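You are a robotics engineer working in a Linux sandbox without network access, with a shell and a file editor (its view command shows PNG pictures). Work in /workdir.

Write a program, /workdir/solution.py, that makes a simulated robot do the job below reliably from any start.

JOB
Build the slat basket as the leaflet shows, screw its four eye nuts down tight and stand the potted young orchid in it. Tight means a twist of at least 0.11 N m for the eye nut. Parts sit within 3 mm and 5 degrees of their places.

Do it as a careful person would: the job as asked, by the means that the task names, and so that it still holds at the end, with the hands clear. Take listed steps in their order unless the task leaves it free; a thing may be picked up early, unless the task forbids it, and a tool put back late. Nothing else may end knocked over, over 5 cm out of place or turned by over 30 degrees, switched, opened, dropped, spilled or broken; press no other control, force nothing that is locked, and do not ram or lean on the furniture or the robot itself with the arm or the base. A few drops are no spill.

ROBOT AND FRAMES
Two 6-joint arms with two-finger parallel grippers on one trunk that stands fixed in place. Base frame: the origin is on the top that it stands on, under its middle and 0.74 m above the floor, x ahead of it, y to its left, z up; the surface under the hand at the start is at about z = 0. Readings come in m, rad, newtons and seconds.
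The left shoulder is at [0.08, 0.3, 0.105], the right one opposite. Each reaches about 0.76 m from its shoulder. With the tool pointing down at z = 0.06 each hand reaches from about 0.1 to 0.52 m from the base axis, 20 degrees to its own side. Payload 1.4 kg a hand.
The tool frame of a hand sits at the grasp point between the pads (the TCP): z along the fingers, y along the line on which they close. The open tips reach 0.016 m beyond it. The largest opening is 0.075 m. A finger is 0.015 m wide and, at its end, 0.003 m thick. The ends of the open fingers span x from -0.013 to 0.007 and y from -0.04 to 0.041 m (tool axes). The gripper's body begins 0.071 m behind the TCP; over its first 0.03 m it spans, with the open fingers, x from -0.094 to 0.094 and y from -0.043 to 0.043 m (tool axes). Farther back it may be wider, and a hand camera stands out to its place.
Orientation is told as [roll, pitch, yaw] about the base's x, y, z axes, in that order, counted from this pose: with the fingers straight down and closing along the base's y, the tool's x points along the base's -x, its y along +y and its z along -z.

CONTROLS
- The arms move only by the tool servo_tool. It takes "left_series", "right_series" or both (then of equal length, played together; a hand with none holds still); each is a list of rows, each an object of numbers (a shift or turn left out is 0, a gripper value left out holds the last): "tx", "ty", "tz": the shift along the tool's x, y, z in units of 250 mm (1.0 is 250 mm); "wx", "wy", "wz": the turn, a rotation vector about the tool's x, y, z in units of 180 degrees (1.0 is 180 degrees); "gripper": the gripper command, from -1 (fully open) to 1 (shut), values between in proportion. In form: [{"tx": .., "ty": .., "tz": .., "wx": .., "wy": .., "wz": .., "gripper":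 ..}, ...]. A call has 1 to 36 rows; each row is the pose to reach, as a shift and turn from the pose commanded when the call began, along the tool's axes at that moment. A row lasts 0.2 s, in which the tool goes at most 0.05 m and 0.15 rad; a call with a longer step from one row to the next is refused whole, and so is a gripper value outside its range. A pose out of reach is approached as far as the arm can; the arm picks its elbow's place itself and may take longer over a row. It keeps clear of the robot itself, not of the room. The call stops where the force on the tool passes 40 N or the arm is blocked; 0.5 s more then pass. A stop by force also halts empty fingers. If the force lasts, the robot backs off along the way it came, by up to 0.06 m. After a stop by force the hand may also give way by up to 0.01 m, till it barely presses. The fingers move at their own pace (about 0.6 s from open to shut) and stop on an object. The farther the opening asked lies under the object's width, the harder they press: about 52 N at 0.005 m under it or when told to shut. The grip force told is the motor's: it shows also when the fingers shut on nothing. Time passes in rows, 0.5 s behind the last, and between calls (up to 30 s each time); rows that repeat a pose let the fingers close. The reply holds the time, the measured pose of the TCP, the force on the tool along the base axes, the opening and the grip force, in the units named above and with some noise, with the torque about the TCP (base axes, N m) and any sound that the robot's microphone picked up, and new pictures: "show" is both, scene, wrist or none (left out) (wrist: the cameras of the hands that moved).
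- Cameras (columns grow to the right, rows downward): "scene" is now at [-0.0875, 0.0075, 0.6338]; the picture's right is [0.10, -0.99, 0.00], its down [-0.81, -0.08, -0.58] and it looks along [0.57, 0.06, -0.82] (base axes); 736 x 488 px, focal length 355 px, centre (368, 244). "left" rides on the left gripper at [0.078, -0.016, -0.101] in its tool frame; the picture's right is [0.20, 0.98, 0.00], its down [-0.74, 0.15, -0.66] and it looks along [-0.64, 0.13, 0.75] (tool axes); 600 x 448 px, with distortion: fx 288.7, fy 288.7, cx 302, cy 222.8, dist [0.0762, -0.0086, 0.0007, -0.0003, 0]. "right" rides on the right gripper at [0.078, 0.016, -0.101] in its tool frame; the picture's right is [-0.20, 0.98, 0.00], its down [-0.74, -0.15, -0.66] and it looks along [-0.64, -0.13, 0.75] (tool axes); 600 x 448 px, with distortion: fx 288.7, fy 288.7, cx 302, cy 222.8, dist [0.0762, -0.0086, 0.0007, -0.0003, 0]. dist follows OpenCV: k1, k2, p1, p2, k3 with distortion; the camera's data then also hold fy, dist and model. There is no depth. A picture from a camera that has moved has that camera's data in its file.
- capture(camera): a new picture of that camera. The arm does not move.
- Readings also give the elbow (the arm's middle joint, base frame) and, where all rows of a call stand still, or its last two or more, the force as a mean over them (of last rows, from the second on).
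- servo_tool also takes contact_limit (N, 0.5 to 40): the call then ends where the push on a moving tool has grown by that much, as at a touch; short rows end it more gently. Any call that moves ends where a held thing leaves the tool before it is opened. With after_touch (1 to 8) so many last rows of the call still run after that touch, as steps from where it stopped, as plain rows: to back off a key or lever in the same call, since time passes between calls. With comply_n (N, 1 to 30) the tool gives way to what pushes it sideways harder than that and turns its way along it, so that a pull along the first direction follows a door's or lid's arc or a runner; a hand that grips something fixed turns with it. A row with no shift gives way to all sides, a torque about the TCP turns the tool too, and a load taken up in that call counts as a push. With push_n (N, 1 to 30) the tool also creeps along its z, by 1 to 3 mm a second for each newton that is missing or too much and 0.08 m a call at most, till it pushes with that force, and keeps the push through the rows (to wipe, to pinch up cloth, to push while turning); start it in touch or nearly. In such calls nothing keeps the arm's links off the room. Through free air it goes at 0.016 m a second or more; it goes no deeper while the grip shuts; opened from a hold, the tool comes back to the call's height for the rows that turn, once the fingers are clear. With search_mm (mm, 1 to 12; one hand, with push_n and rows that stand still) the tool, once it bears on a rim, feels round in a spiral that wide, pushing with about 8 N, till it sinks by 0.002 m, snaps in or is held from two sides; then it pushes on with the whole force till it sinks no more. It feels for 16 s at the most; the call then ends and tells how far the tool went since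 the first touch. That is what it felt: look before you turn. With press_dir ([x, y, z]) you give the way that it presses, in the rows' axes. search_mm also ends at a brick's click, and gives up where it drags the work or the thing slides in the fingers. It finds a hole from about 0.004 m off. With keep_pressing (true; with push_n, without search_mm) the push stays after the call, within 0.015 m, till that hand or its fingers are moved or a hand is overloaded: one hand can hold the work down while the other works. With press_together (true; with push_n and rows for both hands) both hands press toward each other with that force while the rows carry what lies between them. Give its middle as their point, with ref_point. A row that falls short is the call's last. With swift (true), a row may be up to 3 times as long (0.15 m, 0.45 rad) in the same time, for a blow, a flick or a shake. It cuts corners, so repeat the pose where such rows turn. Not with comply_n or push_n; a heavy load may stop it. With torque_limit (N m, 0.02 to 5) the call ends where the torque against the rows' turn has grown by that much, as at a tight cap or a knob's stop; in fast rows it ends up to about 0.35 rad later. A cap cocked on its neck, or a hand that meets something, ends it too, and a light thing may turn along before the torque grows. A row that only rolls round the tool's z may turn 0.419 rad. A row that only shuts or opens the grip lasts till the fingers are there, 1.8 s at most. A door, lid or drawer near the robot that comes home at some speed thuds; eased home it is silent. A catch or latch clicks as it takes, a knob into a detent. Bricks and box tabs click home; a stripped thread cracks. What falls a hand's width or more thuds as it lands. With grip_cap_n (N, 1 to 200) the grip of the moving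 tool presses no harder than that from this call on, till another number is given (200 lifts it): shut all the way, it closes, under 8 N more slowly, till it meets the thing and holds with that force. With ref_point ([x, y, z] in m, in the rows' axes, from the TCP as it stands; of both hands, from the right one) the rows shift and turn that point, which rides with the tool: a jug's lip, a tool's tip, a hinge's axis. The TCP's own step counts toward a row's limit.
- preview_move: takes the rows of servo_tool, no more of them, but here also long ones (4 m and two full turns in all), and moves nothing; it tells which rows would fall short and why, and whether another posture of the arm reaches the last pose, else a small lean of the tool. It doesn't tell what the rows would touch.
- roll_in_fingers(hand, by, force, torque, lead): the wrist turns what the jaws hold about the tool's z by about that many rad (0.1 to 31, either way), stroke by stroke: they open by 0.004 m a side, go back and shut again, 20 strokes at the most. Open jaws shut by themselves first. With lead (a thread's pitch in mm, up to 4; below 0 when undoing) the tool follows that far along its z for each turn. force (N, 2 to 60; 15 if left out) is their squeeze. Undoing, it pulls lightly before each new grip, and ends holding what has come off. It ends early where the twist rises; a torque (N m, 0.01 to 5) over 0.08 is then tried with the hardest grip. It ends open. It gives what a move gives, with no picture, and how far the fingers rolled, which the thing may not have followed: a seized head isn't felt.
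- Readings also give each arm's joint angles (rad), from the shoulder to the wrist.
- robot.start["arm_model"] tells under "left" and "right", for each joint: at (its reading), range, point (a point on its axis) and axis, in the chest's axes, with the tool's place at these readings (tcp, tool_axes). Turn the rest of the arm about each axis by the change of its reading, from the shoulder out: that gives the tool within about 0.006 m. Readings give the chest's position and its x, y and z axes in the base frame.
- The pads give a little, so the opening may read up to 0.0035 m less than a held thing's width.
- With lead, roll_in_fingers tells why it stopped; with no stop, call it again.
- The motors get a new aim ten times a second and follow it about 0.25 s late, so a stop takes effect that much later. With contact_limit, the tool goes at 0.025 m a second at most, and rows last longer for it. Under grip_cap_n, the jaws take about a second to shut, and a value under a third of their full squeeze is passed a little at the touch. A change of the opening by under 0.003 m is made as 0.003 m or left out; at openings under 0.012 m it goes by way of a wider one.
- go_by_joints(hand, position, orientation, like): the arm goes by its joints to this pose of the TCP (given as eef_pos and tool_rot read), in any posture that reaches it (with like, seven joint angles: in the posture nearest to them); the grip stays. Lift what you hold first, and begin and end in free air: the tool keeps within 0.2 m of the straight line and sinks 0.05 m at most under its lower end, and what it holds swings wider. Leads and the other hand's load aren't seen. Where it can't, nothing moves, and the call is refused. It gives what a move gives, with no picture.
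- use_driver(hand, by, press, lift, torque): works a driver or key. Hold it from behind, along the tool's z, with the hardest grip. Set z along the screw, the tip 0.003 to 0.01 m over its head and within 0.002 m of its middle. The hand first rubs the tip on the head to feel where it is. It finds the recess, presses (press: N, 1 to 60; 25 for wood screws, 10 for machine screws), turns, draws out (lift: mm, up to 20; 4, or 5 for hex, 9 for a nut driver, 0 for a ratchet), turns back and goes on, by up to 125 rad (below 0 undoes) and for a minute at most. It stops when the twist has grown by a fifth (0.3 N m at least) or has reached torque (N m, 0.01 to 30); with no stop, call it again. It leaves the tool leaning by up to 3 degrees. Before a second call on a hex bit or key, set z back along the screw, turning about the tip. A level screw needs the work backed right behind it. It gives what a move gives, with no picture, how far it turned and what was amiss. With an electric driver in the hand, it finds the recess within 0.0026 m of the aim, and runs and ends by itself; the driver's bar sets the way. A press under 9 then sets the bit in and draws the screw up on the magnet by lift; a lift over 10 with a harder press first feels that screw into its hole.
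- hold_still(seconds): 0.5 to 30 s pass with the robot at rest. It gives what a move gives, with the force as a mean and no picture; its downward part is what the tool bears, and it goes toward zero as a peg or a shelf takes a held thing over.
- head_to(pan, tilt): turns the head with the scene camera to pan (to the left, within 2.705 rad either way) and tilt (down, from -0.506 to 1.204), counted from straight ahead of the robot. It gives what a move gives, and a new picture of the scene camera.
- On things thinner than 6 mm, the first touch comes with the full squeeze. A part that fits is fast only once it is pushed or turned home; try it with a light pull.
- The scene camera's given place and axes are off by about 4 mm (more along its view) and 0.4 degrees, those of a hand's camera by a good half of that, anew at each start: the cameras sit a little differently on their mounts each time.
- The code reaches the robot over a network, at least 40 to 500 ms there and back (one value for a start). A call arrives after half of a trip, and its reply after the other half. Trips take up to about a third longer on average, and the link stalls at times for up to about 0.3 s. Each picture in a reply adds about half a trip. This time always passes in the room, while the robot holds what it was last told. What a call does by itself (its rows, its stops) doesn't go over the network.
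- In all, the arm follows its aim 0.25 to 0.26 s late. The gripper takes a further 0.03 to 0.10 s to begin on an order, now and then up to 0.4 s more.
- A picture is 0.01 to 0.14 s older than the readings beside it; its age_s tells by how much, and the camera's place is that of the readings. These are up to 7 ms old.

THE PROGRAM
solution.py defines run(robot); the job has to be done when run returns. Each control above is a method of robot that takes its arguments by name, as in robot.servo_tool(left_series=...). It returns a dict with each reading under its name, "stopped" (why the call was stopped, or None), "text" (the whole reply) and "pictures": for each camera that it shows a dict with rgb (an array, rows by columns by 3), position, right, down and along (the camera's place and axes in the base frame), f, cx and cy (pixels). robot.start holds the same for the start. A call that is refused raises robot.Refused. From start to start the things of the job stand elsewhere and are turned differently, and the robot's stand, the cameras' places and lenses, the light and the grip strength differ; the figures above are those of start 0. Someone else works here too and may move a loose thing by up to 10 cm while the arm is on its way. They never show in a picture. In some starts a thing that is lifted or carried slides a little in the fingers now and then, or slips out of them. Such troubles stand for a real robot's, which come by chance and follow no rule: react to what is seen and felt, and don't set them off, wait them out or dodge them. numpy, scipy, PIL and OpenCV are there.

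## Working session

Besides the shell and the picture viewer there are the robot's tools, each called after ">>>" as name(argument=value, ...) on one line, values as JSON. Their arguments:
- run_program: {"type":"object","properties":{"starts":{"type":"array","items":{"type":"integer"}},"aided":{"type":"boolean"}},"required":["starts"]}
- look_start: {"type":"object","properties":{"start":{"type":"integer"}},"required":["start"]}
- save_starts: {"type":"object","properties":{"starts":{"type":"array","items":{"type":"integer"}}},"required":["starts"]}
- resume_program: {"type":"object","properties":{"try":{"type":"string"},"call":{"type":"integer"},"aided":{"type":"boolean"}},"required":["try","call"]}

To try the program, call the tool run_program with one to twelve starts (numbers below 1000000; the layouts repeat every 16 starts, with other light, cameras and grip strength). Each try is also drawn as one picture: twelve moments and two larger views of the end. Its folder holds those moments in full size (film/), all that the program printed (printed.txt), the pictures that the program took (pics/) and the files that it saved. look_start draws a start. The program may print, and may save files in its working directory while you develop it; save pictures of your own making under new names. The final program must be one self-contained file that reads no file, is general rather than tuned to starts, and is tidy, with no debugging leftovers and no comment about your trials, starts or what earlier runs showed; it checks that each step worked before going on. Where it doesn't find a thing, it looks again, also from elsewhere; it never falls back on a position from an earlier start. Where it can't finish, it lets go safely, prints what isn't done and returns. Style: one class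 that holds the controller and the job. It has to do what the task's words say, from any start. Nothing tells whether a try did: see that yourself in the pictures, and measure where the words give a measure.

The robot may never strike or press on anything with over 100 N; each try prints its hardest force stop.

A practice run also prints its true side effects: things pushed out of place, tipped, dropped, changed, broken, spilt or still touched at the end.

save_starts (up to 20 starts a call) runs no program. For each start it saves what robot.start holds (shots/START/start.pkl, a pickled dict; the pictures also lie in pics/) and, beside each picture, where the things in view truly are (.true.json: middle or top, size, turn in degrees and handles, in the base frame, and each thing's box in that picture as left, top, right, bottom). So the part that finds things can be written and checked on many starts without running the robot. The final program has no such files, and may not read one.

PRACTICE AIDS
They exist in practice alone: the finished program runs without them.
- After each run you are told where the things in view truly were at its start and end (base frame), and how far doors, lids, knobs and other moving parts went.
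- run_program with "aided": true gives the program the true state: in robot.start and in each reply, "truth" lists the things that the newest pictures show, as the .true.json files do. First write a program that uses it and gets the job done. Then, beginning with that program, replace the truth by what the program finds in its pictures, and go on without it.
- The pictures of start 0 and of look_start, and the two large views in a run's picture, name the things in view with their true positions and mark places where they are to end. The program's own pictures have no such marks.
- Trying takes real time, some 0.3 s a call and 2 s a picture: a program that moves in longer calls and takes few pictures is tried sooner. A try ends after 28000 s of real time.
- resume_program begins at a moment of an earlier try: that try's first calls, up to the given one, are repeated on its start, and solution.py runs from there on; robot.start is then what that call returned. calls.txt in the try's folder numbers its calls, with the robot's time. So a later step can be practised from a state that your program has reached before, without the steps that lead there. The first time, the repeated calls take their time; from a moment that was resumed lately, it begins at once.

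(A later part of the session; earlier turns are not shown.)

>>> run_program(starts=[18,19,20,21], aided=true)

```text
start 18: the program ran to its end; ended at 1014 s after 405 calls; force stops 7, the hardest at 60 N; side effects: eye nut is still touched; picture: runs/030_start18/film.png
truly, at the start (base frame, m): slat basket floor middle [0.374, -0.171, 0.049], turned 87.0 degrees; dark slat middle [0.17, 0.088, 0.008], turned 175.0 degrees; dark slat middle [0.239, -0.022, 0.008], turned -139.0 degrees; pale slat middle [0.521, -0.565, 0.008], turned 150.0 degrees; pale slat middle [0.172, -0.21, 0.008], turned 94.0 degrees; dark slat middle [0.365, 0.136, 0.008], turned 148.0 degrees; dark slat middle [0.505, 0.045, 0.008], turned 81.0 degrees; pale slat middle [0.473, -0.46, 0.008], turned -178.0 degrees; pale slat middle [0.385, -0.38, 0.008], turned -11.0 degrees; potted young orchid middle [0.33, -0.56, 0.06], turned -160.0 degrees; eye nut middle [0.423, -0.009, 0.006], turned 55.0 degrees; eye nut middle [0.327, 0.041, 0.006], turned 9.0 degrees; eye nut middle [0.343, -0.305, 0.006], turned -101.0 degrees; eye nut middle [0.547, -0.405, 0.006], turned -115.0 degrees; blue mister middle [0.401, 0.262, 0.042], turned -90.0 degrees; blue mister middle [0.453, 0.318, 0.042], turned -90.0 degrees
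truly, at the end (base frame, m): slat basket floor middle [0.358, -0.296, 0.384], turned 101.0 degrees; dark slat middle [0.347, -0.334, 0.421], turned -101.0 degrees; dark slat middle [0.377, -0.334, 0.416], turned -101.0 degrees; pale slat middle [0.319, -0.331, 0.353], turned -79.0 degrees; pale slat middle [0.332, -0.261, 0.427], turned 101.0 degrees; dark slat middle [0.362, -0.258, 0.347], turned -101.0 degrees; dark slat middle [0.332, -0.258, 0.353], turned -101.0 degrees; pale slat middle [0.361, -0.261, 0.422], turned -79.0 degrees; pale slat middle [0.348, -0.331, 0.347], turned 101.0 degrees; potted young orchid middle [0.33, -0.56, 0.06], turned -160.0 degrees; eye nut middle [0.423, -0.009, 0.006], turned 55.0 degrees; eye nut middle [0.311, -0.3, 0.468], turned -177.0 degrees; eye nut middle [0.345, -0.297, 0.006], turned -106.0 degrees; eye nut middle [0.301, -0.37, 0.392], turned -70.0 degrees
calls 404 sim 1013 real 1086 left {'orchid': 1, 'dark slat': 0, 'pale slat': 0, 'nut': 3}
136 thread_slat: the slat does not go onto the rods
192 thread_slat: the slat does not go onto the rods
397 screw: row 3 steps farther than a row can; nothing moved
398 lay: the arm was stopped on its way
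399 lay: the arm was stopped on its way
400 lay: the arm was stopped on its way
401 lay: the arm was stopped on its way
402 lay: the arm was stopped on its way
403 lay: the arm was stopped on its way

start 19: the program ran to its end; ended at 788 s after 348 calls; force stops 1, the hardest at 46 N; side effects: none; picture: runs/030_start19/film.png
truly, at the start (base frame, m): slat basket floor middle [0.431, 0.081, 0.049], turned -138.0 degrees; dark slat middle [0.334, 0.272, 0.008], turned 38.0 degrees; dark slat middle [0.465, 0.303, 0.008], turned 81.0 degrees; pale slat middle [0.365, -0.315, 0.008], turned -73.0 degrees; pale slat middle [0.38, -0.14, 0.008], turned -88.0 degrees; dark slat middle [0.215, 0.034, 0.008], turned -27.0 degrees; dark slat middle [0.192, 0.228, 0.008], turned -68.0 degrees; pale slat middle [0.443, -0.178, 0.008], turned -90.0 degrees; pale slat middle [0.493, -0.147, 0.008], turned -103.0 degrees; potted young orchid middle [0.222, -0.324, 0.06], turned -70.0 degrees; eye nut middle [0.185, 0.12, 0.006], turned -133.0 degrees; eye nut middle [0.314, -0.065, 0.006], turned -114.0 degrees; eye nut middle [0.264, -0.156, 0.006], turned -93.0 degrees; eye nut middle [0.151, -0.195, 0.006], turned 165.0 degrees; blue mister middle [0.401, 0.462, 0.042], turned -90.0 degrees; blue mister middle [0.453, 0.462, 0.042], turned -90.0 degrees
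truly, at the end (base frame, m): slat basket floor middle [0.172, -0.066, 0.049], turned 124.0 degrees; dark slat middle [0.142, -0.023, 0.038], turned 34.0 degrees; dark slat middle [0.143, -0.023, 0.068], turned 34.0 degrees; pale slat middle [0.129, -0.095, 0.053], turned 125.0 degrees; pale slat middle [0.215, -0.037, 0.053], turned -56.0 degrees; dark slat middle [0.201, -0.109, 0.038], turned 34.0 degrees; dark slat middle [0.201, -0.108, 0.068], turned -146.0 degrees; pale slat middle [0.129, -0.095, 0.083], turned -55.0 degrees; pale slat middle [0.214, -0.037, 0.083], turned -56.0 degrees; potted young orchid middle [0.222, -0.324, 0.06], turned -70.0 degrees; eye nut middle [0.343, -0.27, 0.018], turned -79.0 degrees; eye nut middle [0.158, -0.138, 0.112], turned 15.0 degrees; eye nut middle [0.151, -0.195, 0.006], turned 165.0 degrees
calls 348 sim 788 real 957 left {'orchid': 1, 'dark slat': 0, 'pale slat': 0, 'nut': 4}
176 lay: the nut is not in the fingers
226 screw: the nut is not in the fingers
339 compare: the basket is not where it was seen
347 take: the nut is not where it was seen

start 20: the program ran to its end; ended at 873 s after 340 calls; force stops 1, the hardest at 40 N; side effects: none; picture: runs/030_start20/film.png
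truly, at the start (base frame, m): slat basket floor middle [0.385, 0.14, 0.049], turned -80.0 degrees; dark slat middle [0.334, 0.369, 0.008], turned -86.0 degrees; dark slat middle [0.375, 0.247, 0.008], turned 175.0 degrees; pale slat middle [0.209, 0.03, 0.008], turned 128.0 degrees; pale slat middle [0.111, -0.115, 0.008], turned 139.0 degrees; dark slat middle [0.456, 0.383, 0.008], turned -86.0 degrees; dark slat middle [0.503, 0.334, 0.008], turned 100.0 degrees; pale slat middle [0.443, -0.227, 0.008], turned 113.0 degrees; pale slat middle [0.449, 0.006, 0.008], turned -24.0 degrees; potted young orchid middle [0.328, -0.227, 0.06], turned -163.0 degrees; eye nut middle [0.225, 0.135, 0.006], turned -138.0 degrees; eye nut middle [0.147, 0.135, 0.006], turned -66.0 degrees; eye nut middle [0.192, 0.217, 0.006], turned -152.0 degrees; blue mister middle [0.401, 0.562, 0.042], turned -90.0 degrees; slat basket leaflet middle [0.644, 0.15, 0.133], turned -90.0 degrees; blue mister middle [0.453, 0.562, 0.042], turned -90.0 degrees
truly, at the end (base frame, m): slat basket floor middle [0.203, 0.02, 0.049], turned -91.0 degrees; dark slat middle [0.201, -0.032, 0.038], turned 179.0 degrees; dark slat middle [0.204, 0.071, 0.037], turned 179.0 degrees; pale slat middle [0.255, 0.018, 0.052], turned 89.0 degrees; pale slat middle [0.255, 0.018, 0.082], turned 88.0 degrees; dark slat middle [0.202, -0.032, 0.067], turned 179.0 degrees; dark slat middle [0.204, 0.072, 0.067], turned 179.0 degrees; pale slat middle [0.151, 0.021, 0.082], turned 89.0 degrees; pale slat middle [0.151, 0.021, 0.052], turned -91.0 degrees; potted young orchid middle [0.328, -0.227, 0.06], turned -163.0 degrees; eye nut middle [0.225, 0.135, 0.006], turned -138.0 degrees; eye nut middle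 [0.256, 0.07, 0.108], turned -120.0 degrees; eye nut middle [0.152, 0.073, 0.108], turned -175.0 degrees; eye nut middle [0.192, 0.217, 0.006], turned -152.0 degrees
calls 340 sim 873 real 973 left {'orchid': 1, 'dark slat': 0, 'pale slat': 0, 'nut': 3}
17 lay: something lies under the pale slat
21 lay: something lies under the pale slat
25 lay: something lies under the pale slat
29 lay: something lies under the pale slat
33 lay: something lies under the pale slat
37 lay: something lies under the pale slat
320 screw: the nut is not in the fingers
324 take: the nut is not where it was seen
327 take: the nut is not where it was seen
330 take: the nut is not where it was seen
333 take: the nut is not where it was seen
336 take: the nut is not where it was seen

start 21: the program ran to its end; ended at 1126 s after 417 calls; force stops 0; side effects: none; picture: runs/030_start21/film.png
truly, at the start (base frame, m): slat basket floor middle [0.166, 0.022, 0.049], turned -6.0 degrees; dark slat middle [0.197, 0.422, 0.008], turned 140.0 degrees; dark slat middle [0.424, 0.38, 0.008], turned -104.0 degrees; pale slat middle [0.188, -0.112, 0.008], turned -176.0 degrees; pale slat middle [0.492, 0.106, 0.008], turned 102.0 degrees; dark slat middle [0.341, 0.084, 0.008], turned 94.0 degrees; dark slat middle [0.481, 0.282, 0.008], turned -85.0 degrees; pale slat middle [0.258, 0.208, 0.008], turned 157.0 degrees; pale slat middle [0.595, -0.044, 0.008], turned -180.0 degrees; potted young orchid middle [0.551, -0.201, 0.06], turned 7.0 degrees; eye nut middle [0.283, 0.106, 0.006], turned 163.0 degrees; eye nut middle [0.318, 0.332, 0.006], turned 142.0 degrees; eye nut middle [0.267, -0.203, 0.006], turned -75.0 degrees; eye nut middle [0.43, -0.176, 0.006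], turned 76.0 degrees; slat basket leaflet middle [0.641, 0.218, 0.133], turned -91.0 degrees; blue mister middle [0.401, 0.562, 0.042], turned -90.0 degrees
truly, at the end (base frame, m): slat basket floor middle [0.138, 0.007, 0.049], turned 176.0 degrees; dark slat middle [0.19, 0.004, 0.067], turned 86.0 degrees; dark slat middle [0.19, 0.003, 0.037], turned 86.0 degrees; pale slat middle [0.141, 0.058, 0.082], turned -4.0 degrees; pale slat middle [0.135, -0.045, 0.053], turned -4.0 degrees; dark slat middle [0.086, 0.01, 0.067], turned 86.0 degrees; dark slat middle [0.086, 0.01, 0.038], turned -94.0 degrees; pale slat middle [0.142, 0.058, 0.052], turned -4.0 degrees; pale slat middle [0.135, -0.045, 0.082], turned 176.0 degrees; potted young orchid middle [0.551, -0.201, 0.06], turned 7.0 degrees; eye nut middle [0.194, 0.055, 0.108], turned -85.0 degrees; eye nut middle [0.187, -0.049, 0.112], turned 41.0 degrees; eye nut middle [0.267, -0.203, 0.006], turned -75.0 degrees; eye nut middle [0.43, -0.176, 0.006], turned 76.0 degrees
calls 417 sim 1125 real 1187 left {'orchid': 1, 'dark slat': 0, 'pale slat': 0, 'nut': 3}
271 compare: the basket is not where it was seen
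371 screw: the nut is not in the fingers
383 take: the nut is not where it was seen
394 take: the nut is not where it was seen
405 take: the nut is not where it was seen
416 take: the nut is not where it was seen
```

```bash
cd /workdir; ls; wc -l src/*.py; cat src/_head.py src/a_geometry.py src/a_kit.py
```

```text
dev
old_src
pics
runs
shots
solution.py
src
start0
tmp
   60 src/_head.py
  237 src/a_geometry.py
  150 src/a_kit.py
  311 src/b_vision.py
  191 src/m_arm.py
  171 src/n_world.py
  175 src/o_plan.py
  307 src/p_job.py
 1602 total
"""Build the slat basket, screw its eye nuts down and stand the orchid in it."""
import itertools
from types import SimpleNamespace

import cv2
import numpy as np
from numpy.linalg import inv, norm
from scipy.optimize import least_squares
from scipy.spatial.transform import Rotation

# The kit, in metres.
LENGTH, WIDTH, LAYER = 0.134, 0.016, 0.015
SPAN, ROD_TOP, FLOOR_TOP, STACK_TOP = 0.104, 0.097, 0.03, 0.09
RODS = np.array([(-1, -1), (-1, 1), (1, 1), (1, -1)]) * SPAN / 2
COLLAR, COLLAR_HEIGHT, THREAD = 0.0173, 0.0083, 0.0008
EYE_HEIGHT, EYE_RADIUS, EYE_WIRE = 0.0226, 0.01055, 0.00245
POT_FOOT, POT_RIM, POT_HEIGHT, ORCHID_HEIGHT = 0.022, 0.0268, 0.0703, 0.12
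NOTHING, PALE, DARK, BRASS, GREEN, ANY = range(6)

EYE = np.eye(3)
UP = EYE[2]
DOWN = np.diag([-1.0, 1.0, -1.0])  # the tool pointing down and closing along y
BALL = np.array(list(itertools.product((-0.7, 0.7), repeat=3)) + [*EYE, *-EYE])
SKIN = 0.0002  # shapes hide what lies this far inside their surface
EDGE_NOISE = 0.6  # pixels
FOUND = 1.45  # the least merit, out of 2, of a thing that is found anew

# Maps of the table top, seen from above.
CELL = 0.004
GRID = np.stack(np.meshgrid(np.arange(-0.3, 0.9, CELL), np.arange(-0.9, 0.9, CELL), [0.0], indexing='ij'), -1)[:, :, 0]
MARGINS = {0.003: 30, 0.01: 4, 0.024: 1}  # the cost of coming this close to something

# The hands, in the tool's frame: what they hide from their camera, and what they may bump with.
HANDS = ('left', 'right')
WIDEST, TIP = 0.075, 0.0165
FINGER = np.array([(0.006, 0, TIP), (0.006, 0.003, TIP), (-0.003, 0, TIP), (-0.003, 0.003, TIP),
                   (0.007, 0.006, -0.012), (-0.03, 0, -0.014), (0.007, 0.025, -0.05), (0.007, 0.025, -0.075),
                   (0.007, 0, -0.075), (-0.07, 0, -0.055), (-0.07, 0.025, -0.06), (-0.07, 0, -0.075)])
RAIL = np.array(list(itertools.product((-0.08, 0.007), (-0.05, 0.05), (-0.062, -0.1))))
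FINGER_EDGES = np.vstack([np.linspace((-0.008, 0.002, TIP), (-0.096, 0.012, -0.0527), 7),
                          np.linspace((0.008, 0.002, TIP), (0.008, 0.02, -0.0527), 4)])
PALM = np.array([*itertools.product((-0.096, -0.045, 0.01), (-0.05, 0, 0.05), (-0.066,)),
                 *itertools.product((0.07, 0.1015), (-0.03, 0, 0.03), (-0.1085,)),
                 (0.04, 0, -0.1), (0.115, 0, -0.135), (-0.096, 0, -0.11), (-0.096, 0, -0.18), (0.01, 0, -0.18)])
PARKED = np.array([0, -0.5, 1.25, 0.9, 0, 0])

# How far an arm may be from its readings: joint zeros, sag, camera mount (standard deviations),
# and the play of its joints from one pose to the next.
ERROR_SIZES = np.r_[[0.02] * 3, [0.04] * 3, [0.03] * 4, [0.004] * 3, [0.0016] * 3]
PLAY = np.array([0.0025, 0.001, 0.001, 0.002, 0.002, 0.002])

BLOCKED = 28  # a cost from which on something is hit
DETOUR = 6  # the cost of setting a part down on the way to grip it anew
PATIENCE = 8  # so many steps in a row may bring the job no further
STIFFNESS = 5000  # N for each m that the aim lies beyond what the tool touches
TIGHT = 0.2  # N m as read, well above what the nuts need


class Setback(Exception):
    """A step went wrong; the program looks round anew and tries again."""
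# ---------------------------------------------------------------- poses

def turn(vector):
    """Rotation matrix (or a stack of them) of a rotation vector."""
    return Rotation.from_rotvec(vector).as_matrix()


def rotvec(matrix):
    return Rotation.from_matrix(matrix).as_rotvec()


def about(axis, angle):
    """Rotation about the x, y or z axis (0, 1, 2); the angle may be an array."""
    angle = np.asarray(angle, float)
    i, j = (axis + 1) % 3, (axis + 2) % 3
    matrix = np.zeros(angle.shape + (3, 3))
    matrix[..., axis, axis] = 1
    matrix[..., i, i] = matrix[..., j, j] = np.cos(angle)
    matrix[..., j, i] = np.sin(angle)
    matrix[..., i, j] = -np.sin(angle)
    return matrix


def frame(rotation=EYE, origin=(0, 0, 0)):
    """4 x 4 pose (or a stack of them)."""
    rotation, origin = np.asarray(rotation, float), np.asarray(origin, float)
    pose = np.zeros(np.broadcast_shapes(rotation.shape[:-2], origin.shape[:-1]) + (4, 4))
    pose[..., :3, :3], pose[..., :3, 3], pose[..., 3, 3] = rotation, origin, 1
    return pose


def flat(x, y, yaw=0.0, z=0.0):
    """Level pose; the arguments may be arrays."""
    return frame(about(2, yaw), np.stack(np.broadcast_arrays(x, y, z), axis=-1))


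def grounded(pose):
    """The level pose on the table under this one."""
    return flat(*pose[:2, 3], yaw_of(pose))


def yaw_of(pose):
    return np.arctan2(pose[1, 0], pose[0, 0])


def wrap(angle, period=2 * np.pi):
    return (angle + period / 2) % period - period / 2


def unit(vectors):
    return vectors / np.maximum(norm(vectors, axis=-1, keepdims=True), 1e-12)


def place(pose, points):
    """Points given in a frame, in the frame's parent."""
    return np.asarray(points) @ np.swapaxes(pose[..., :3, :3], -1, -2) + (
        pose[..., None, :3, 3] if pose.ndim > 2 else pose[:3, 3])


def nudge(pose, step):
    """The pose turned about its own origin by step[:3] and shifted by step[3:] (base axes)."""
    step = np.asarray(step, float)
    return frame(turn(step[..., :3]) @ pose[:3, :3], pose[:3, 3] + step[..., 3:])


def offset(pose, target):
    """The step that nudges the pose onto the target."""
    return np.r_[rotvec(target[:3, :3] @ pose[:3, :3].T), target[:3, 3] - pose[:3, 3]]


def raised(pose, height):
    return flat(0, 0, 0, height) @ pose


def apart(first, second):
    """Distance along the table between two poses."""
    return norm(first[..., :2, 3] - second[..., :2, 3], axis=-1)


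def spread(tilt, yaw, side, height):
    """Covariance of a step, from its standard deviations."""
    return np.diag(np.square([tilt, tilt, yaw, side, side, height]))


# ---------------------------------------------------------------- arms

def arm_geometry(start, hand):
    """Link vectors and joint ranges of an arm, with the same signs for both arms."""
    model = start['arm_model'][hand]
    used = [0, 1, 3, 4, 5, 6]
    axes = np.array(model['axis'])[used]
    sign = np.sign([axes[0, 2], 1, 1, 1, axes[4, 0], axes[5, 2]])
    zero = np.array([0, 0, 0, 0, np.pi / 2, 0])
    at = (np.array(model['at'])[used] - zero) * sign
    limits = np.sort((np.array(model['range'])[used] - zero[:, None]) * sign[:, None], axis=1)
    chest = np.array(start['chest position'])
    points = np.array(model['point'])[used] + chest
    wrist = points[5] + axes[5] * np.dot(points[4] - points[5], axes[5])
    base = points[0] * [1, 1, 0]
    chain = (np.array([points[1], points[2], points[3], wrist]) - base) @ about(2, at[0])
    pitch = np.cumsum(at[1:4])
    links = [chain[0]] + [(chain[i + 1] - chain[i]) @ about(1, pitch[i]) for i in range(3)]
    tool = np.array(model['tool_axes']) @ (np.array(model['tcp']) + chest - wrist)
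    return SimpleNamespace(base=base, links=np.array(links) * [1, 0, 1], tool=tool, ranges=limits, limits=limits)


def forward(arm, angles):
    """Tool pose and the places of shoulder, elbow, forearm's end and wrist."""
    angles = np.asarray(angles, float)
    swing = about(2, angles[..., 0])
    pitch = np.cumsum(angles[..., 1:4], axis=-1)
    points = [arm.base + swing @ arm.links[0]]
    for i in range(3):
        points.append(points[-1] + swing @ about(1, pitch[..., i]) @ arm.links[i + 1])
    rotation = (swing @ about(1, pitch[..., 2] - np.pi) @ about(0, angles[..., 4])
                @ about(2, angles[..., 5]) @ DOWN)
    return frame(rotation, points[-1] + rotation @ arm.tool), np.stack(points, axis=-2)


def inverse(arm, pose):
    """Joint angles (elbow up) and their least distance from a limit; below 0 out of reach."""
    rotation = pose[..., :3, :3]
    wrist = pose[..., :3, 3] - rotation @ arm.tool - arm.base
    swing = np.arctan2(wrist[..., 1], wrist[..., 0])
    rest = about(2, -swing) @ rotation @ DOWN
    lean = -np.arcsin(np.clip(rest[..., 1, 2], -1, 1))
    roll = np.arctan2(rest[..., 1, 0], rest[..., 1, 1])
    pitch = np.arctan2(rest[..., 0, 2], rest[..., 2, 2]) + np.pi
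    shoulder, upper, fore, last = arm.links[:, 0] + 1j * arm.links[:, 2]
    span = np.hypot(wrist[..., 0], wrist[..., 1]) + 1j * wrist[..., 2] - shoulder - last * np.exp(-1j * pitch)
    cosine = (abs(span) ** 2 - abs(upper) ** 2 - abs(fore) ** 2) / (2 * abs(upper) * abs(fore))
    bend = np.arccos(np.clip(cosine, -1, 1))
    elbow = wrap(bend + np.angle(fore / upper) - np.pi / 2) + np.pi / 2
    lift = -np.angle(span / (upper + fore * np.exp(-1j * elbow)))
    angles = np.stack([swing, lift, elbow, wrap(pitch - lift - elbow), lean, roll], axis=-1)
    margin = np.minimum(angles - arm.limits[:, 0], arm.limits[:, 1] - angles).min(axis=-1)
    return angles, np.where(abs(cosine) < 0.95, margin, -1.0)


def true_angles(arm, angles, errors):
    """Where the joints are when the motors read these angles: zero errors and sag under weight."""
    tool, points = forward(arm, angles)
    hand = tool[..., :3, 3] - tool[..., :3, :3] @ arm.tool * 0.7
    outward = about(2, angles[..., 0])[..., :, 0]
    levers = np.einsum('...ij,...j->...i', hand[..., None, :] - points[..., :3, :], outward)
    true = angles + errors[:6]
    true[..., 1:4] += errors[6:9] * (levers - [0.3, 0.25, 0.0])
    true[..., 4] -= errors[9] * np.sin(angles[..., 4])
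    return true


def camera_pose(arm, angles, errors):
    mount = nudge(arm.mount, errors[10:16])
    return forward(arm, true_angles(arm, angles, errors))[0] @ mount


# ---------------------------------------------------------------- shapes

def solid(boxes=(), drums=(), hoops=(), circles=()):
    """A shape of boxes (middle, half size, colour), upright drums (x, y, bottom, top, radius, colour)
    and hoops in the x-z plane (height, radius, wire radius, colour). Level circles (x, y, z, radius,
    facing up or down, with a wall or painted) mark its round edges."""
    shape = SimpleNamespace(boxes=[(np.array(c, float), np.array(h, float), k) for c, h, k in boxes],
                            drums=list(drums), beads=[], pieces=[])
    edges, wires = [np.zeros((0, 12))], [np.zeros((0, 7))]
    for middle, half, _ in shape.boxes:
        steps = [np.linspace(-size, size, 2 + int(size / 0.015)) for size in half]
        shape.pieces.append(middle + list(itertools.product(*steps)))
        for a in range(3):
            b, c = (a + 1) % 3, (a + 2) % 3
            along = np.linspace(-1, 1, max(3, round(half[a] / 0.003))) * (half[a] - 0.003)
            for first, second in itertools.product((EYE[b], -EYE[b]), (EYE[c], -EYE[c])):
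                points = middle + (first + second) * half + along[:, None] * EYE[a]
                edges.append(np.c_[points, np.tile(np.r_[EYE[a], first, second], (len(along), 1))])
    for x, y, z, radius, face, wall in circles:
        ring = about(2, np.linspace(0, 2 * np.pi, 12 + int(radius / 0.0006), endpoint=False))
        edges.append(np.c_[[x, y, z] + radius * ring[:, :, 0], ring[:, :, 1],
                           np.tile(face * UP, (len(ring), 1)), ring[:, :, 0] * wall])
    octagon = about(2, np.arange(8) * np.pi / 4)[:, :, 0]
    for x, y, low, high, radius, colour in drums:
        shape.pieces.append(np.vstack([[x, y, z] + radius * octagon for z in (low, high)]))
        if colour != ANY:
            heights = np.linspace(low + 0.001, high - 0.001, max(4, round((high - low) / 0.003)))
            wires.append([[x, y, z, 0, 0, 1, radius] for z in heights])
    for height, radius, wire, colour in hoops:
        ring = about(1, np.linspace(0, 2 * np.pi, 40, endpoint=False))
        centres = height * UP + radius * ring[:, :, 0]
        wires.append(np.c_[centres, ring[:, :, 2], np.full(len(ring), wire)])
        shape.beads.append((centres, wire, colour))
        shape.pieces.append(np.vstack([(centres + wire * (ring[:, :, 0] + side * EYE[1]))[::5] for side in (-1, 1)]))
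    shape.edges, shape.wires = np.vstack(edges), np.vstack(wires)
    return shape


def cast(shape, eye, points):
    """For the rays from the eye through the points: how far each gets (1 at its point), and the
    colour that it meets."""
    rays = points - eye
    rays = np.where(abs(rays) < 1e-9, 1e-9, rays)
    reach, colours = np.full(len(rays), np.inf), np.full(len(rays), NOTHING)

    def meet(enter, leave, colour):
        nearer = (enter < leave) & (enter > 0) & (enter < reach)
        reach[nearer], colours[nearer] = enter[nearer], colour

    for middle, half, colour in shape.boxes:
        ends = np.array([middle - half + SKIN - eye, middle + half - SKIN - eye])[:, None] / rays
        meet(ends.min(0).max(1), ends.max(0).min(1), colour)
    for x, y, low, high, radius, colour in shape.drums:
        to_axis, square = np.array([x, y]) - eye[:2], (rays[:, :2] ** 2).sum(1)
        nearest = rays[:, :2] @ to_axis / square
        half = np.sqrt(np.maximum(nearest ** 2 - (to_axis @ to_axis - (radius - SKIN) ** 2) / square, 0))
        ends = np.array([[low + SKIN - eye[2]], [high - SKIN - eye[2]]]) / rays[:, 2]
        meet(np.maximum(nearest - half, ends.min(0)), np.minimum(nearest + half, ends.max(0)), colour)
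    for centres, radius, colour in shape.beads:
        square = (rays ** 2).sum(1)[:, None]
        nearest = rays @ (centres - eye).T / square
        half = nearest ** 2 - (((centres - eye) ** 2).sum(1) - (radius - SKIN) ** 2) / square
        meet(np.where(half > 0, nearest - np.sqrt(abs(half)), np.inf).min(1), np.inf, colour)
    return reach, colours


def outline(shape, eye):
    """Points and tangents of the edges and contours that can be seen from the eye."""
    points, tangents, first, second = np.split(shape.edges, 4, axis=1)
    sight = unit(eye - points)
    facing = np.array([(sight * first).sum(1), (sight * second).sum(1)])
    least = np.where(second.any(1), facing.min(0), facing[0] - 0.15)
    keep = (facing.max(0) > 0) & ((least > 0.15) | (least < 0) & second.any(1))
    centres, along, radius = shape.wires[:, :3], shape.wires[:, 3:6], shape.wires[:, 6:]
    across = np.cross(along, eye - centres)
    aside = radius / np.maximum(norm(across, axis=1, keepdims=True), radius)
    side, toward = unit(across) * np.sqrt(1 - aside ** 2), np.cross(unit(across), along) * aside
    points = np.vstack([points[keep], centres + radius * (toward + side), centres + radius * (toward - side)])
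    tangents = np.vstack([tangents[keep], along, along])
    seen = cast(shape, eye, points)[0] > 0.998
    return points[seen], tangents[seen]
# ---------------------------------------------------------------- the kit

def slat_shape(colour):
    holes = [(side * SPAN / 2, 0, face * LAYER / 2, 0.003, face, 0) for side in (-1, 1) for face in (-1, 1)]
    return solid([((0, 0, 0), (LENGTH / 2, WIDTH / 2, LAYER / 2), colour)], circles=holes)


def layer_colour(layer):
    return PALE if layer % 2 else DARK


def layer_kind(layer):
    return 'pale slat' if layer % 2 else 'dark slat'


def seat_pose(layer, side):
    """Where a slat belongs, in the floor's frame; layer 0 lies on the floor's boards."""
    z = FLOOR_TOP + (layer + 0.5) * LAYER
    return flat(0, side * SPAN / 2, 0, z) if layer % 2 else flat(side * SPAN / 2, 0, np.pi / 2, z)


def basket_shape(seats=(), nuts=()):
    """The floor with its rods, with slats in the given seats and nuts on the given rods."""
    half = np.array([LENGTH, WIDTH, LAYER]) / 2
    boxes = [((0, i * SPAN / 4, FLOOR_TOP - LAYER / 2), half, PALE) for i in range(-2, 3)]
    for layer, side in [(-2, -1), (-2, 1), *seats]:
        boxes.append((seat_pose(layer, side)[:3, 3], half if layer % 2 else half[[1, 0, 2]], layer_colour(layer)))
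    drums = [(x, y, FLOOR_TOP, ROD_TOP - 0.002, 0.0024, BRASS) for x, y in RODS]
    eye, top = EYE_RADIUS + EYE_WIRE, STACK_TOP + COLLAR_HEIGHT
    for x, y in RODS[list(nuts)]:
        drums += [(x, y, STACK_TOP, top, COLLAR / 2, BRASS), (x, y, top, STACK_TOP + EYE_HEIGHT + eye, eye, ANY)]
    return solid(boxes, drums)


def ways_in(kind, seats, nuts):
    """The ways in which the next part of a kind can go into a basket that has these seats and rods
    filled: for each the place it fills, and poses (in the floor's frame) that it has to pass."""
    if kind == 'orchid':
        return [(None, flat(0, 0, yaw, [FLOOR_TOP, 0.135])) for yaw in np.arange(0, 2 * np.pi, np.pi / 12)]
    if kind == 'nut':
        return [(rod, flat(*RODS[rod], yaw - np.linspace(0, np.pi + 0.4, 5), [ROD_TOP + 0.008] + 4 * [ROD_TOP]))
                for rod in range(4) if rod not in nuts for yaw in np.arange(0, 2 * np.pi, np.pi / 12)]
    empty = [seat for seat in itertools.product(range(4), (-1, 1)) if seat not in seats and layer_kind(seat[0]) == kind]
    return [(seat, flat(0, 0, 0, [0, ROD_TOP + 0.017 - seat_pose(*seat)[2, 3]]) @ seat_pose(*seat) @ flat(0, 0, flip))
            for seat in empty if seat[0] == empty[0][0] for flip in (0, np.pi)]


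def nut_shape():
    return solid(drums=[(0, 0, 0, COLLAR_HEIGHT, COLLAR / 2, BRASS)], hoops=[(EYE_HEIGHT, EYE_RADIUS, EYE_WIRE, BRASS)],
                 circles=[(0, 0, 0, COLLAR / 2, -1, 1), (0, 0, COLLAR_HEIGHT, COLLAR / 2, 1, 1), (0, 0, 0, 0.0037, -1, 0)])


def pot_shape():
    """A tapered pot, in slices, with a plant of no particular look on top."""
    wall = [(0, 0, z, z + 0.01, POT_FOOT + 0.06 * (z + 0.005), DARK) for z in np.arange(6) * 0.01]
    top = [(0, 0, 0.06, POT_HEIGHT, POT_RIM - 0.0003, ANY), (0, 0, POT_HEIGHT, ORCHID_HEIGHT, 0.018, ANY)]
    pot = solid(drums=wall + top, circles=[(0, 0, 0, POT_FOOT + 0.0003, -1, 1), (0, 0, POT_HEIGHT, POT_RIM - 0.003, 1, 0)])
    pot.pieces[-1] = pot.pieces[-1] * [1.9, 1.9, 1.04]  # room for its leaves and flowers
    return pot


def grips(at, yaws, tilts, leans=(0,), pad=lambda tilt: (0, 0, TIP), corner=0.0):
    """Tool poses that put a point of the pads at a point of a thing, each with how awkward it is.
    A tilt (degrees) is about the closing line and lowers the camera; a lean is about the tool's x.
    With a corner, they keep the fingers' lowest corner at that point's height."""
    poses, costs = [], []
    for yaw, tilt, lean in itertools.product(np.radians(yaws), np.radians(tilts), np.radians(leans)):
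        rotation = about(2, yaw) @ about(1, -tilt) @ about(0, lean) @ DOWN
        lift = corner * (abs(np.sin(tilt)) + 2.5 * abs(np.sin(lean)))
        poses.append(frame(rotation, at + lift * UP - rotation @ pad(tilt)))
        costs.append(0.3 * abs(tilt) + 3 * abs(lean))
    return np.array(poses), np.array(costs)


def gripped(form, held):
    """How a thing sits in the tool's frame once the fingers have shut on it: midway between them,
    and square to them if it has flat faces."""
    rotation = held[:3, :3]
    if form.square:
        face = rotation[:, abs(rotation[1]).argmax()]
        rotation = turn(np.cross(face * np.sign(face[1]), EYE[1])) @ rotation
    return frame(rotation, place(held, form.middle) * [1, 0, 1] - rotation @ form.middle)


def make_form(kind, shape, rest, grip_sets, **traits):
    """A way in which a part rests on the table. Its foot is the level frame under it; rest and
    grips are given in that frame. Only the first set of grips is fit for the part's next step."""
    poses, costs = (np.concatenate([grip_set[k] for grip_set in grip_sets]) for k in (0, 1))
    traits = {'becomes': None, 'square': True, 'touch': False, 'middle': (0, 0, 0), 'squeeze': 200, **traits}
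    form = SimpleNamespace(kind=kind, shape=shape, rest=rest, grips=inv(rest) @ poses, costs=costs,
                           fit=np.arange(len(poses)) < len(grip_sets[0][0]), **traits)
    form.holds = np.array([gripped(form, inv(grip)) for grip in form.grips])
    return form


def slat_forms(kind, colour):
    """A slat with its holes upright, and one on its side, which is let go tipped past its corner."""
    def across(tilts, leans):
        return grips((0, 0, 0.0025), (0, 180), tilts, leans, corner=0.008)

    traits = dict(colour=colour, opening=0.036, width=WIDTH, hovers=(0.035,), period=np.pi,
                  play=(0.002, 0.03, 0.01, 0.003, 0.001, 0.002), patch=(LENGTH / 2, WIDTH / 2), level=0.01)
    awkward = across((-25, 30, 42), (0, -8, 8, -15, 15))
    level = make_form(kind, slat_shape(colour), flat(0, 0, 0, LAYER / 2),
                      [across((0, 10, 20), (0, -8, 8, -15, 15)), awkward], **traits)
    tipped = frame(about(0, np.radians([35, 145])), (0, 0, 0.0115))
    on_side = make_form(kind, level.shape, frame(about(0, np.pi / 2), (0, 0, WIDTH / 2)),
                        [across((0, 10, 20), (0, -8, 8)), awkward], release=tipped, becomes=level, **traits)
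    return [level, on_side]


def nut_forms():
    """A standing nut is gripped by the faces of its eye. A lying one is gripped by the edges of its
    eye with the hand tilted, so that it can be set down nearly upright and left to settle."""
    def by_edges(yaws, tilts, leans=(0,)):
        return grips((0, -0.0042, 0.005), yaws, tilts, leans, lambda tilt: (0.005 * np.clip(tilt / 0.6, -1, 1), 0, 0.0135))

    def by_faces(tilts):
        return grips(EYE_HEIGHT * UP, (0, 180), tilts, pad=lambda tilt: (0, 0, 0.007))

    traits = dict(colour=BRASS, middle=EYE_HEIGHT * UP, patch=(0.009, 0.009))
    standing = make_form('nut', nut_shape(), np.eye(4), [by_faces((0,)), by_faces((-20, 20, 35))], opening=0.03,
                         width=2 * EYE_WIRE, hovers=(0.035,), period=np.pi, level=0.015,
                         play=(0.003, 0.005, 0.006, 0.0015, 0.0012, 0.0015), **traits)
    rest = frame(about(0, np.radians(103)), (0, 0, 0.006)) @ flat(0, 0, 0, -0.0183)
    tilted = [np.concatenate(both) for both in zip(by_edges((90,), (47,)), by_edges((-90,), (-33,)))]
    nearly = np.radians(17)
    lying = make_form('nut', standing.shape, rest, [tilted, by_edges((90, -90), (-20, 0, 15, 30), (0, -8, 8))],
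                      opening=0.045, width=2 * (EYE_RADIUS + EYE_WIRE), hovers=(0.03,), period=2 * np.pi, level=0.007,
                      play=(0.02, 0.02, 0.02, 0.0015, 0.001, 0.0015), square=False, touch=True, becomes=standing,
                      release=frame(about(0, [nearly]), (0, 0, COLLAR / 2 * np.sin(nearly))), **traits)
    return [standing, lying]


def pot_forms():
    def by_rim(tilts):
        return grips((0, 0, 0.066), range(0, 360, 15), tilts, pad=lambda tilt: (-0.003, 0, 0.003))

    return [make_form('orchid', pot_shape(), np.eye(4), [by_rim((18, 28)), by_rim((-15, 0, 40))], colour=DARK,
                      opening=WIDEST, width=2 * POT_RIM, hovers=(0.08, 0.03), period=0, square=False, level=0.03,
                      middle=(0, 0, 0.066), play=(0.015, 0.03, 0.001, 0.003, 0.001, 0.002),
                      patch=(0.016, 0.016), squeeze=30)]


FORMS = {'orchid': pot_forms(), 'dark slat': slat_forms('dark slat', DARK),
         'pale slat': slat_forms('pale slat', PALE), 'nut': nut_forms()}
COUNTS = {'orchid': 1, 'dark slat': 4, 'pale slat': 4, 'nut': 4}
FLOOR = make_form('floor', basket_shape(), np.eye(4), [grips((0, 0, 0.019), (0, 180), (0, 10, 20, 30), (0, -6, 6), corner=0.008)],
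                  colour=PALE, opening=0.022, width=WIDTH, hovers=(0.09, 0.022), period=np.pi, level=FLOOR_TOP,
                  middle=(0, 0, 0.0225), play=(0.01, 0.03, 0.005, 0.003, 0.001, 0.002), patch=(LENGTH / 2, LENGTH / 2))
```

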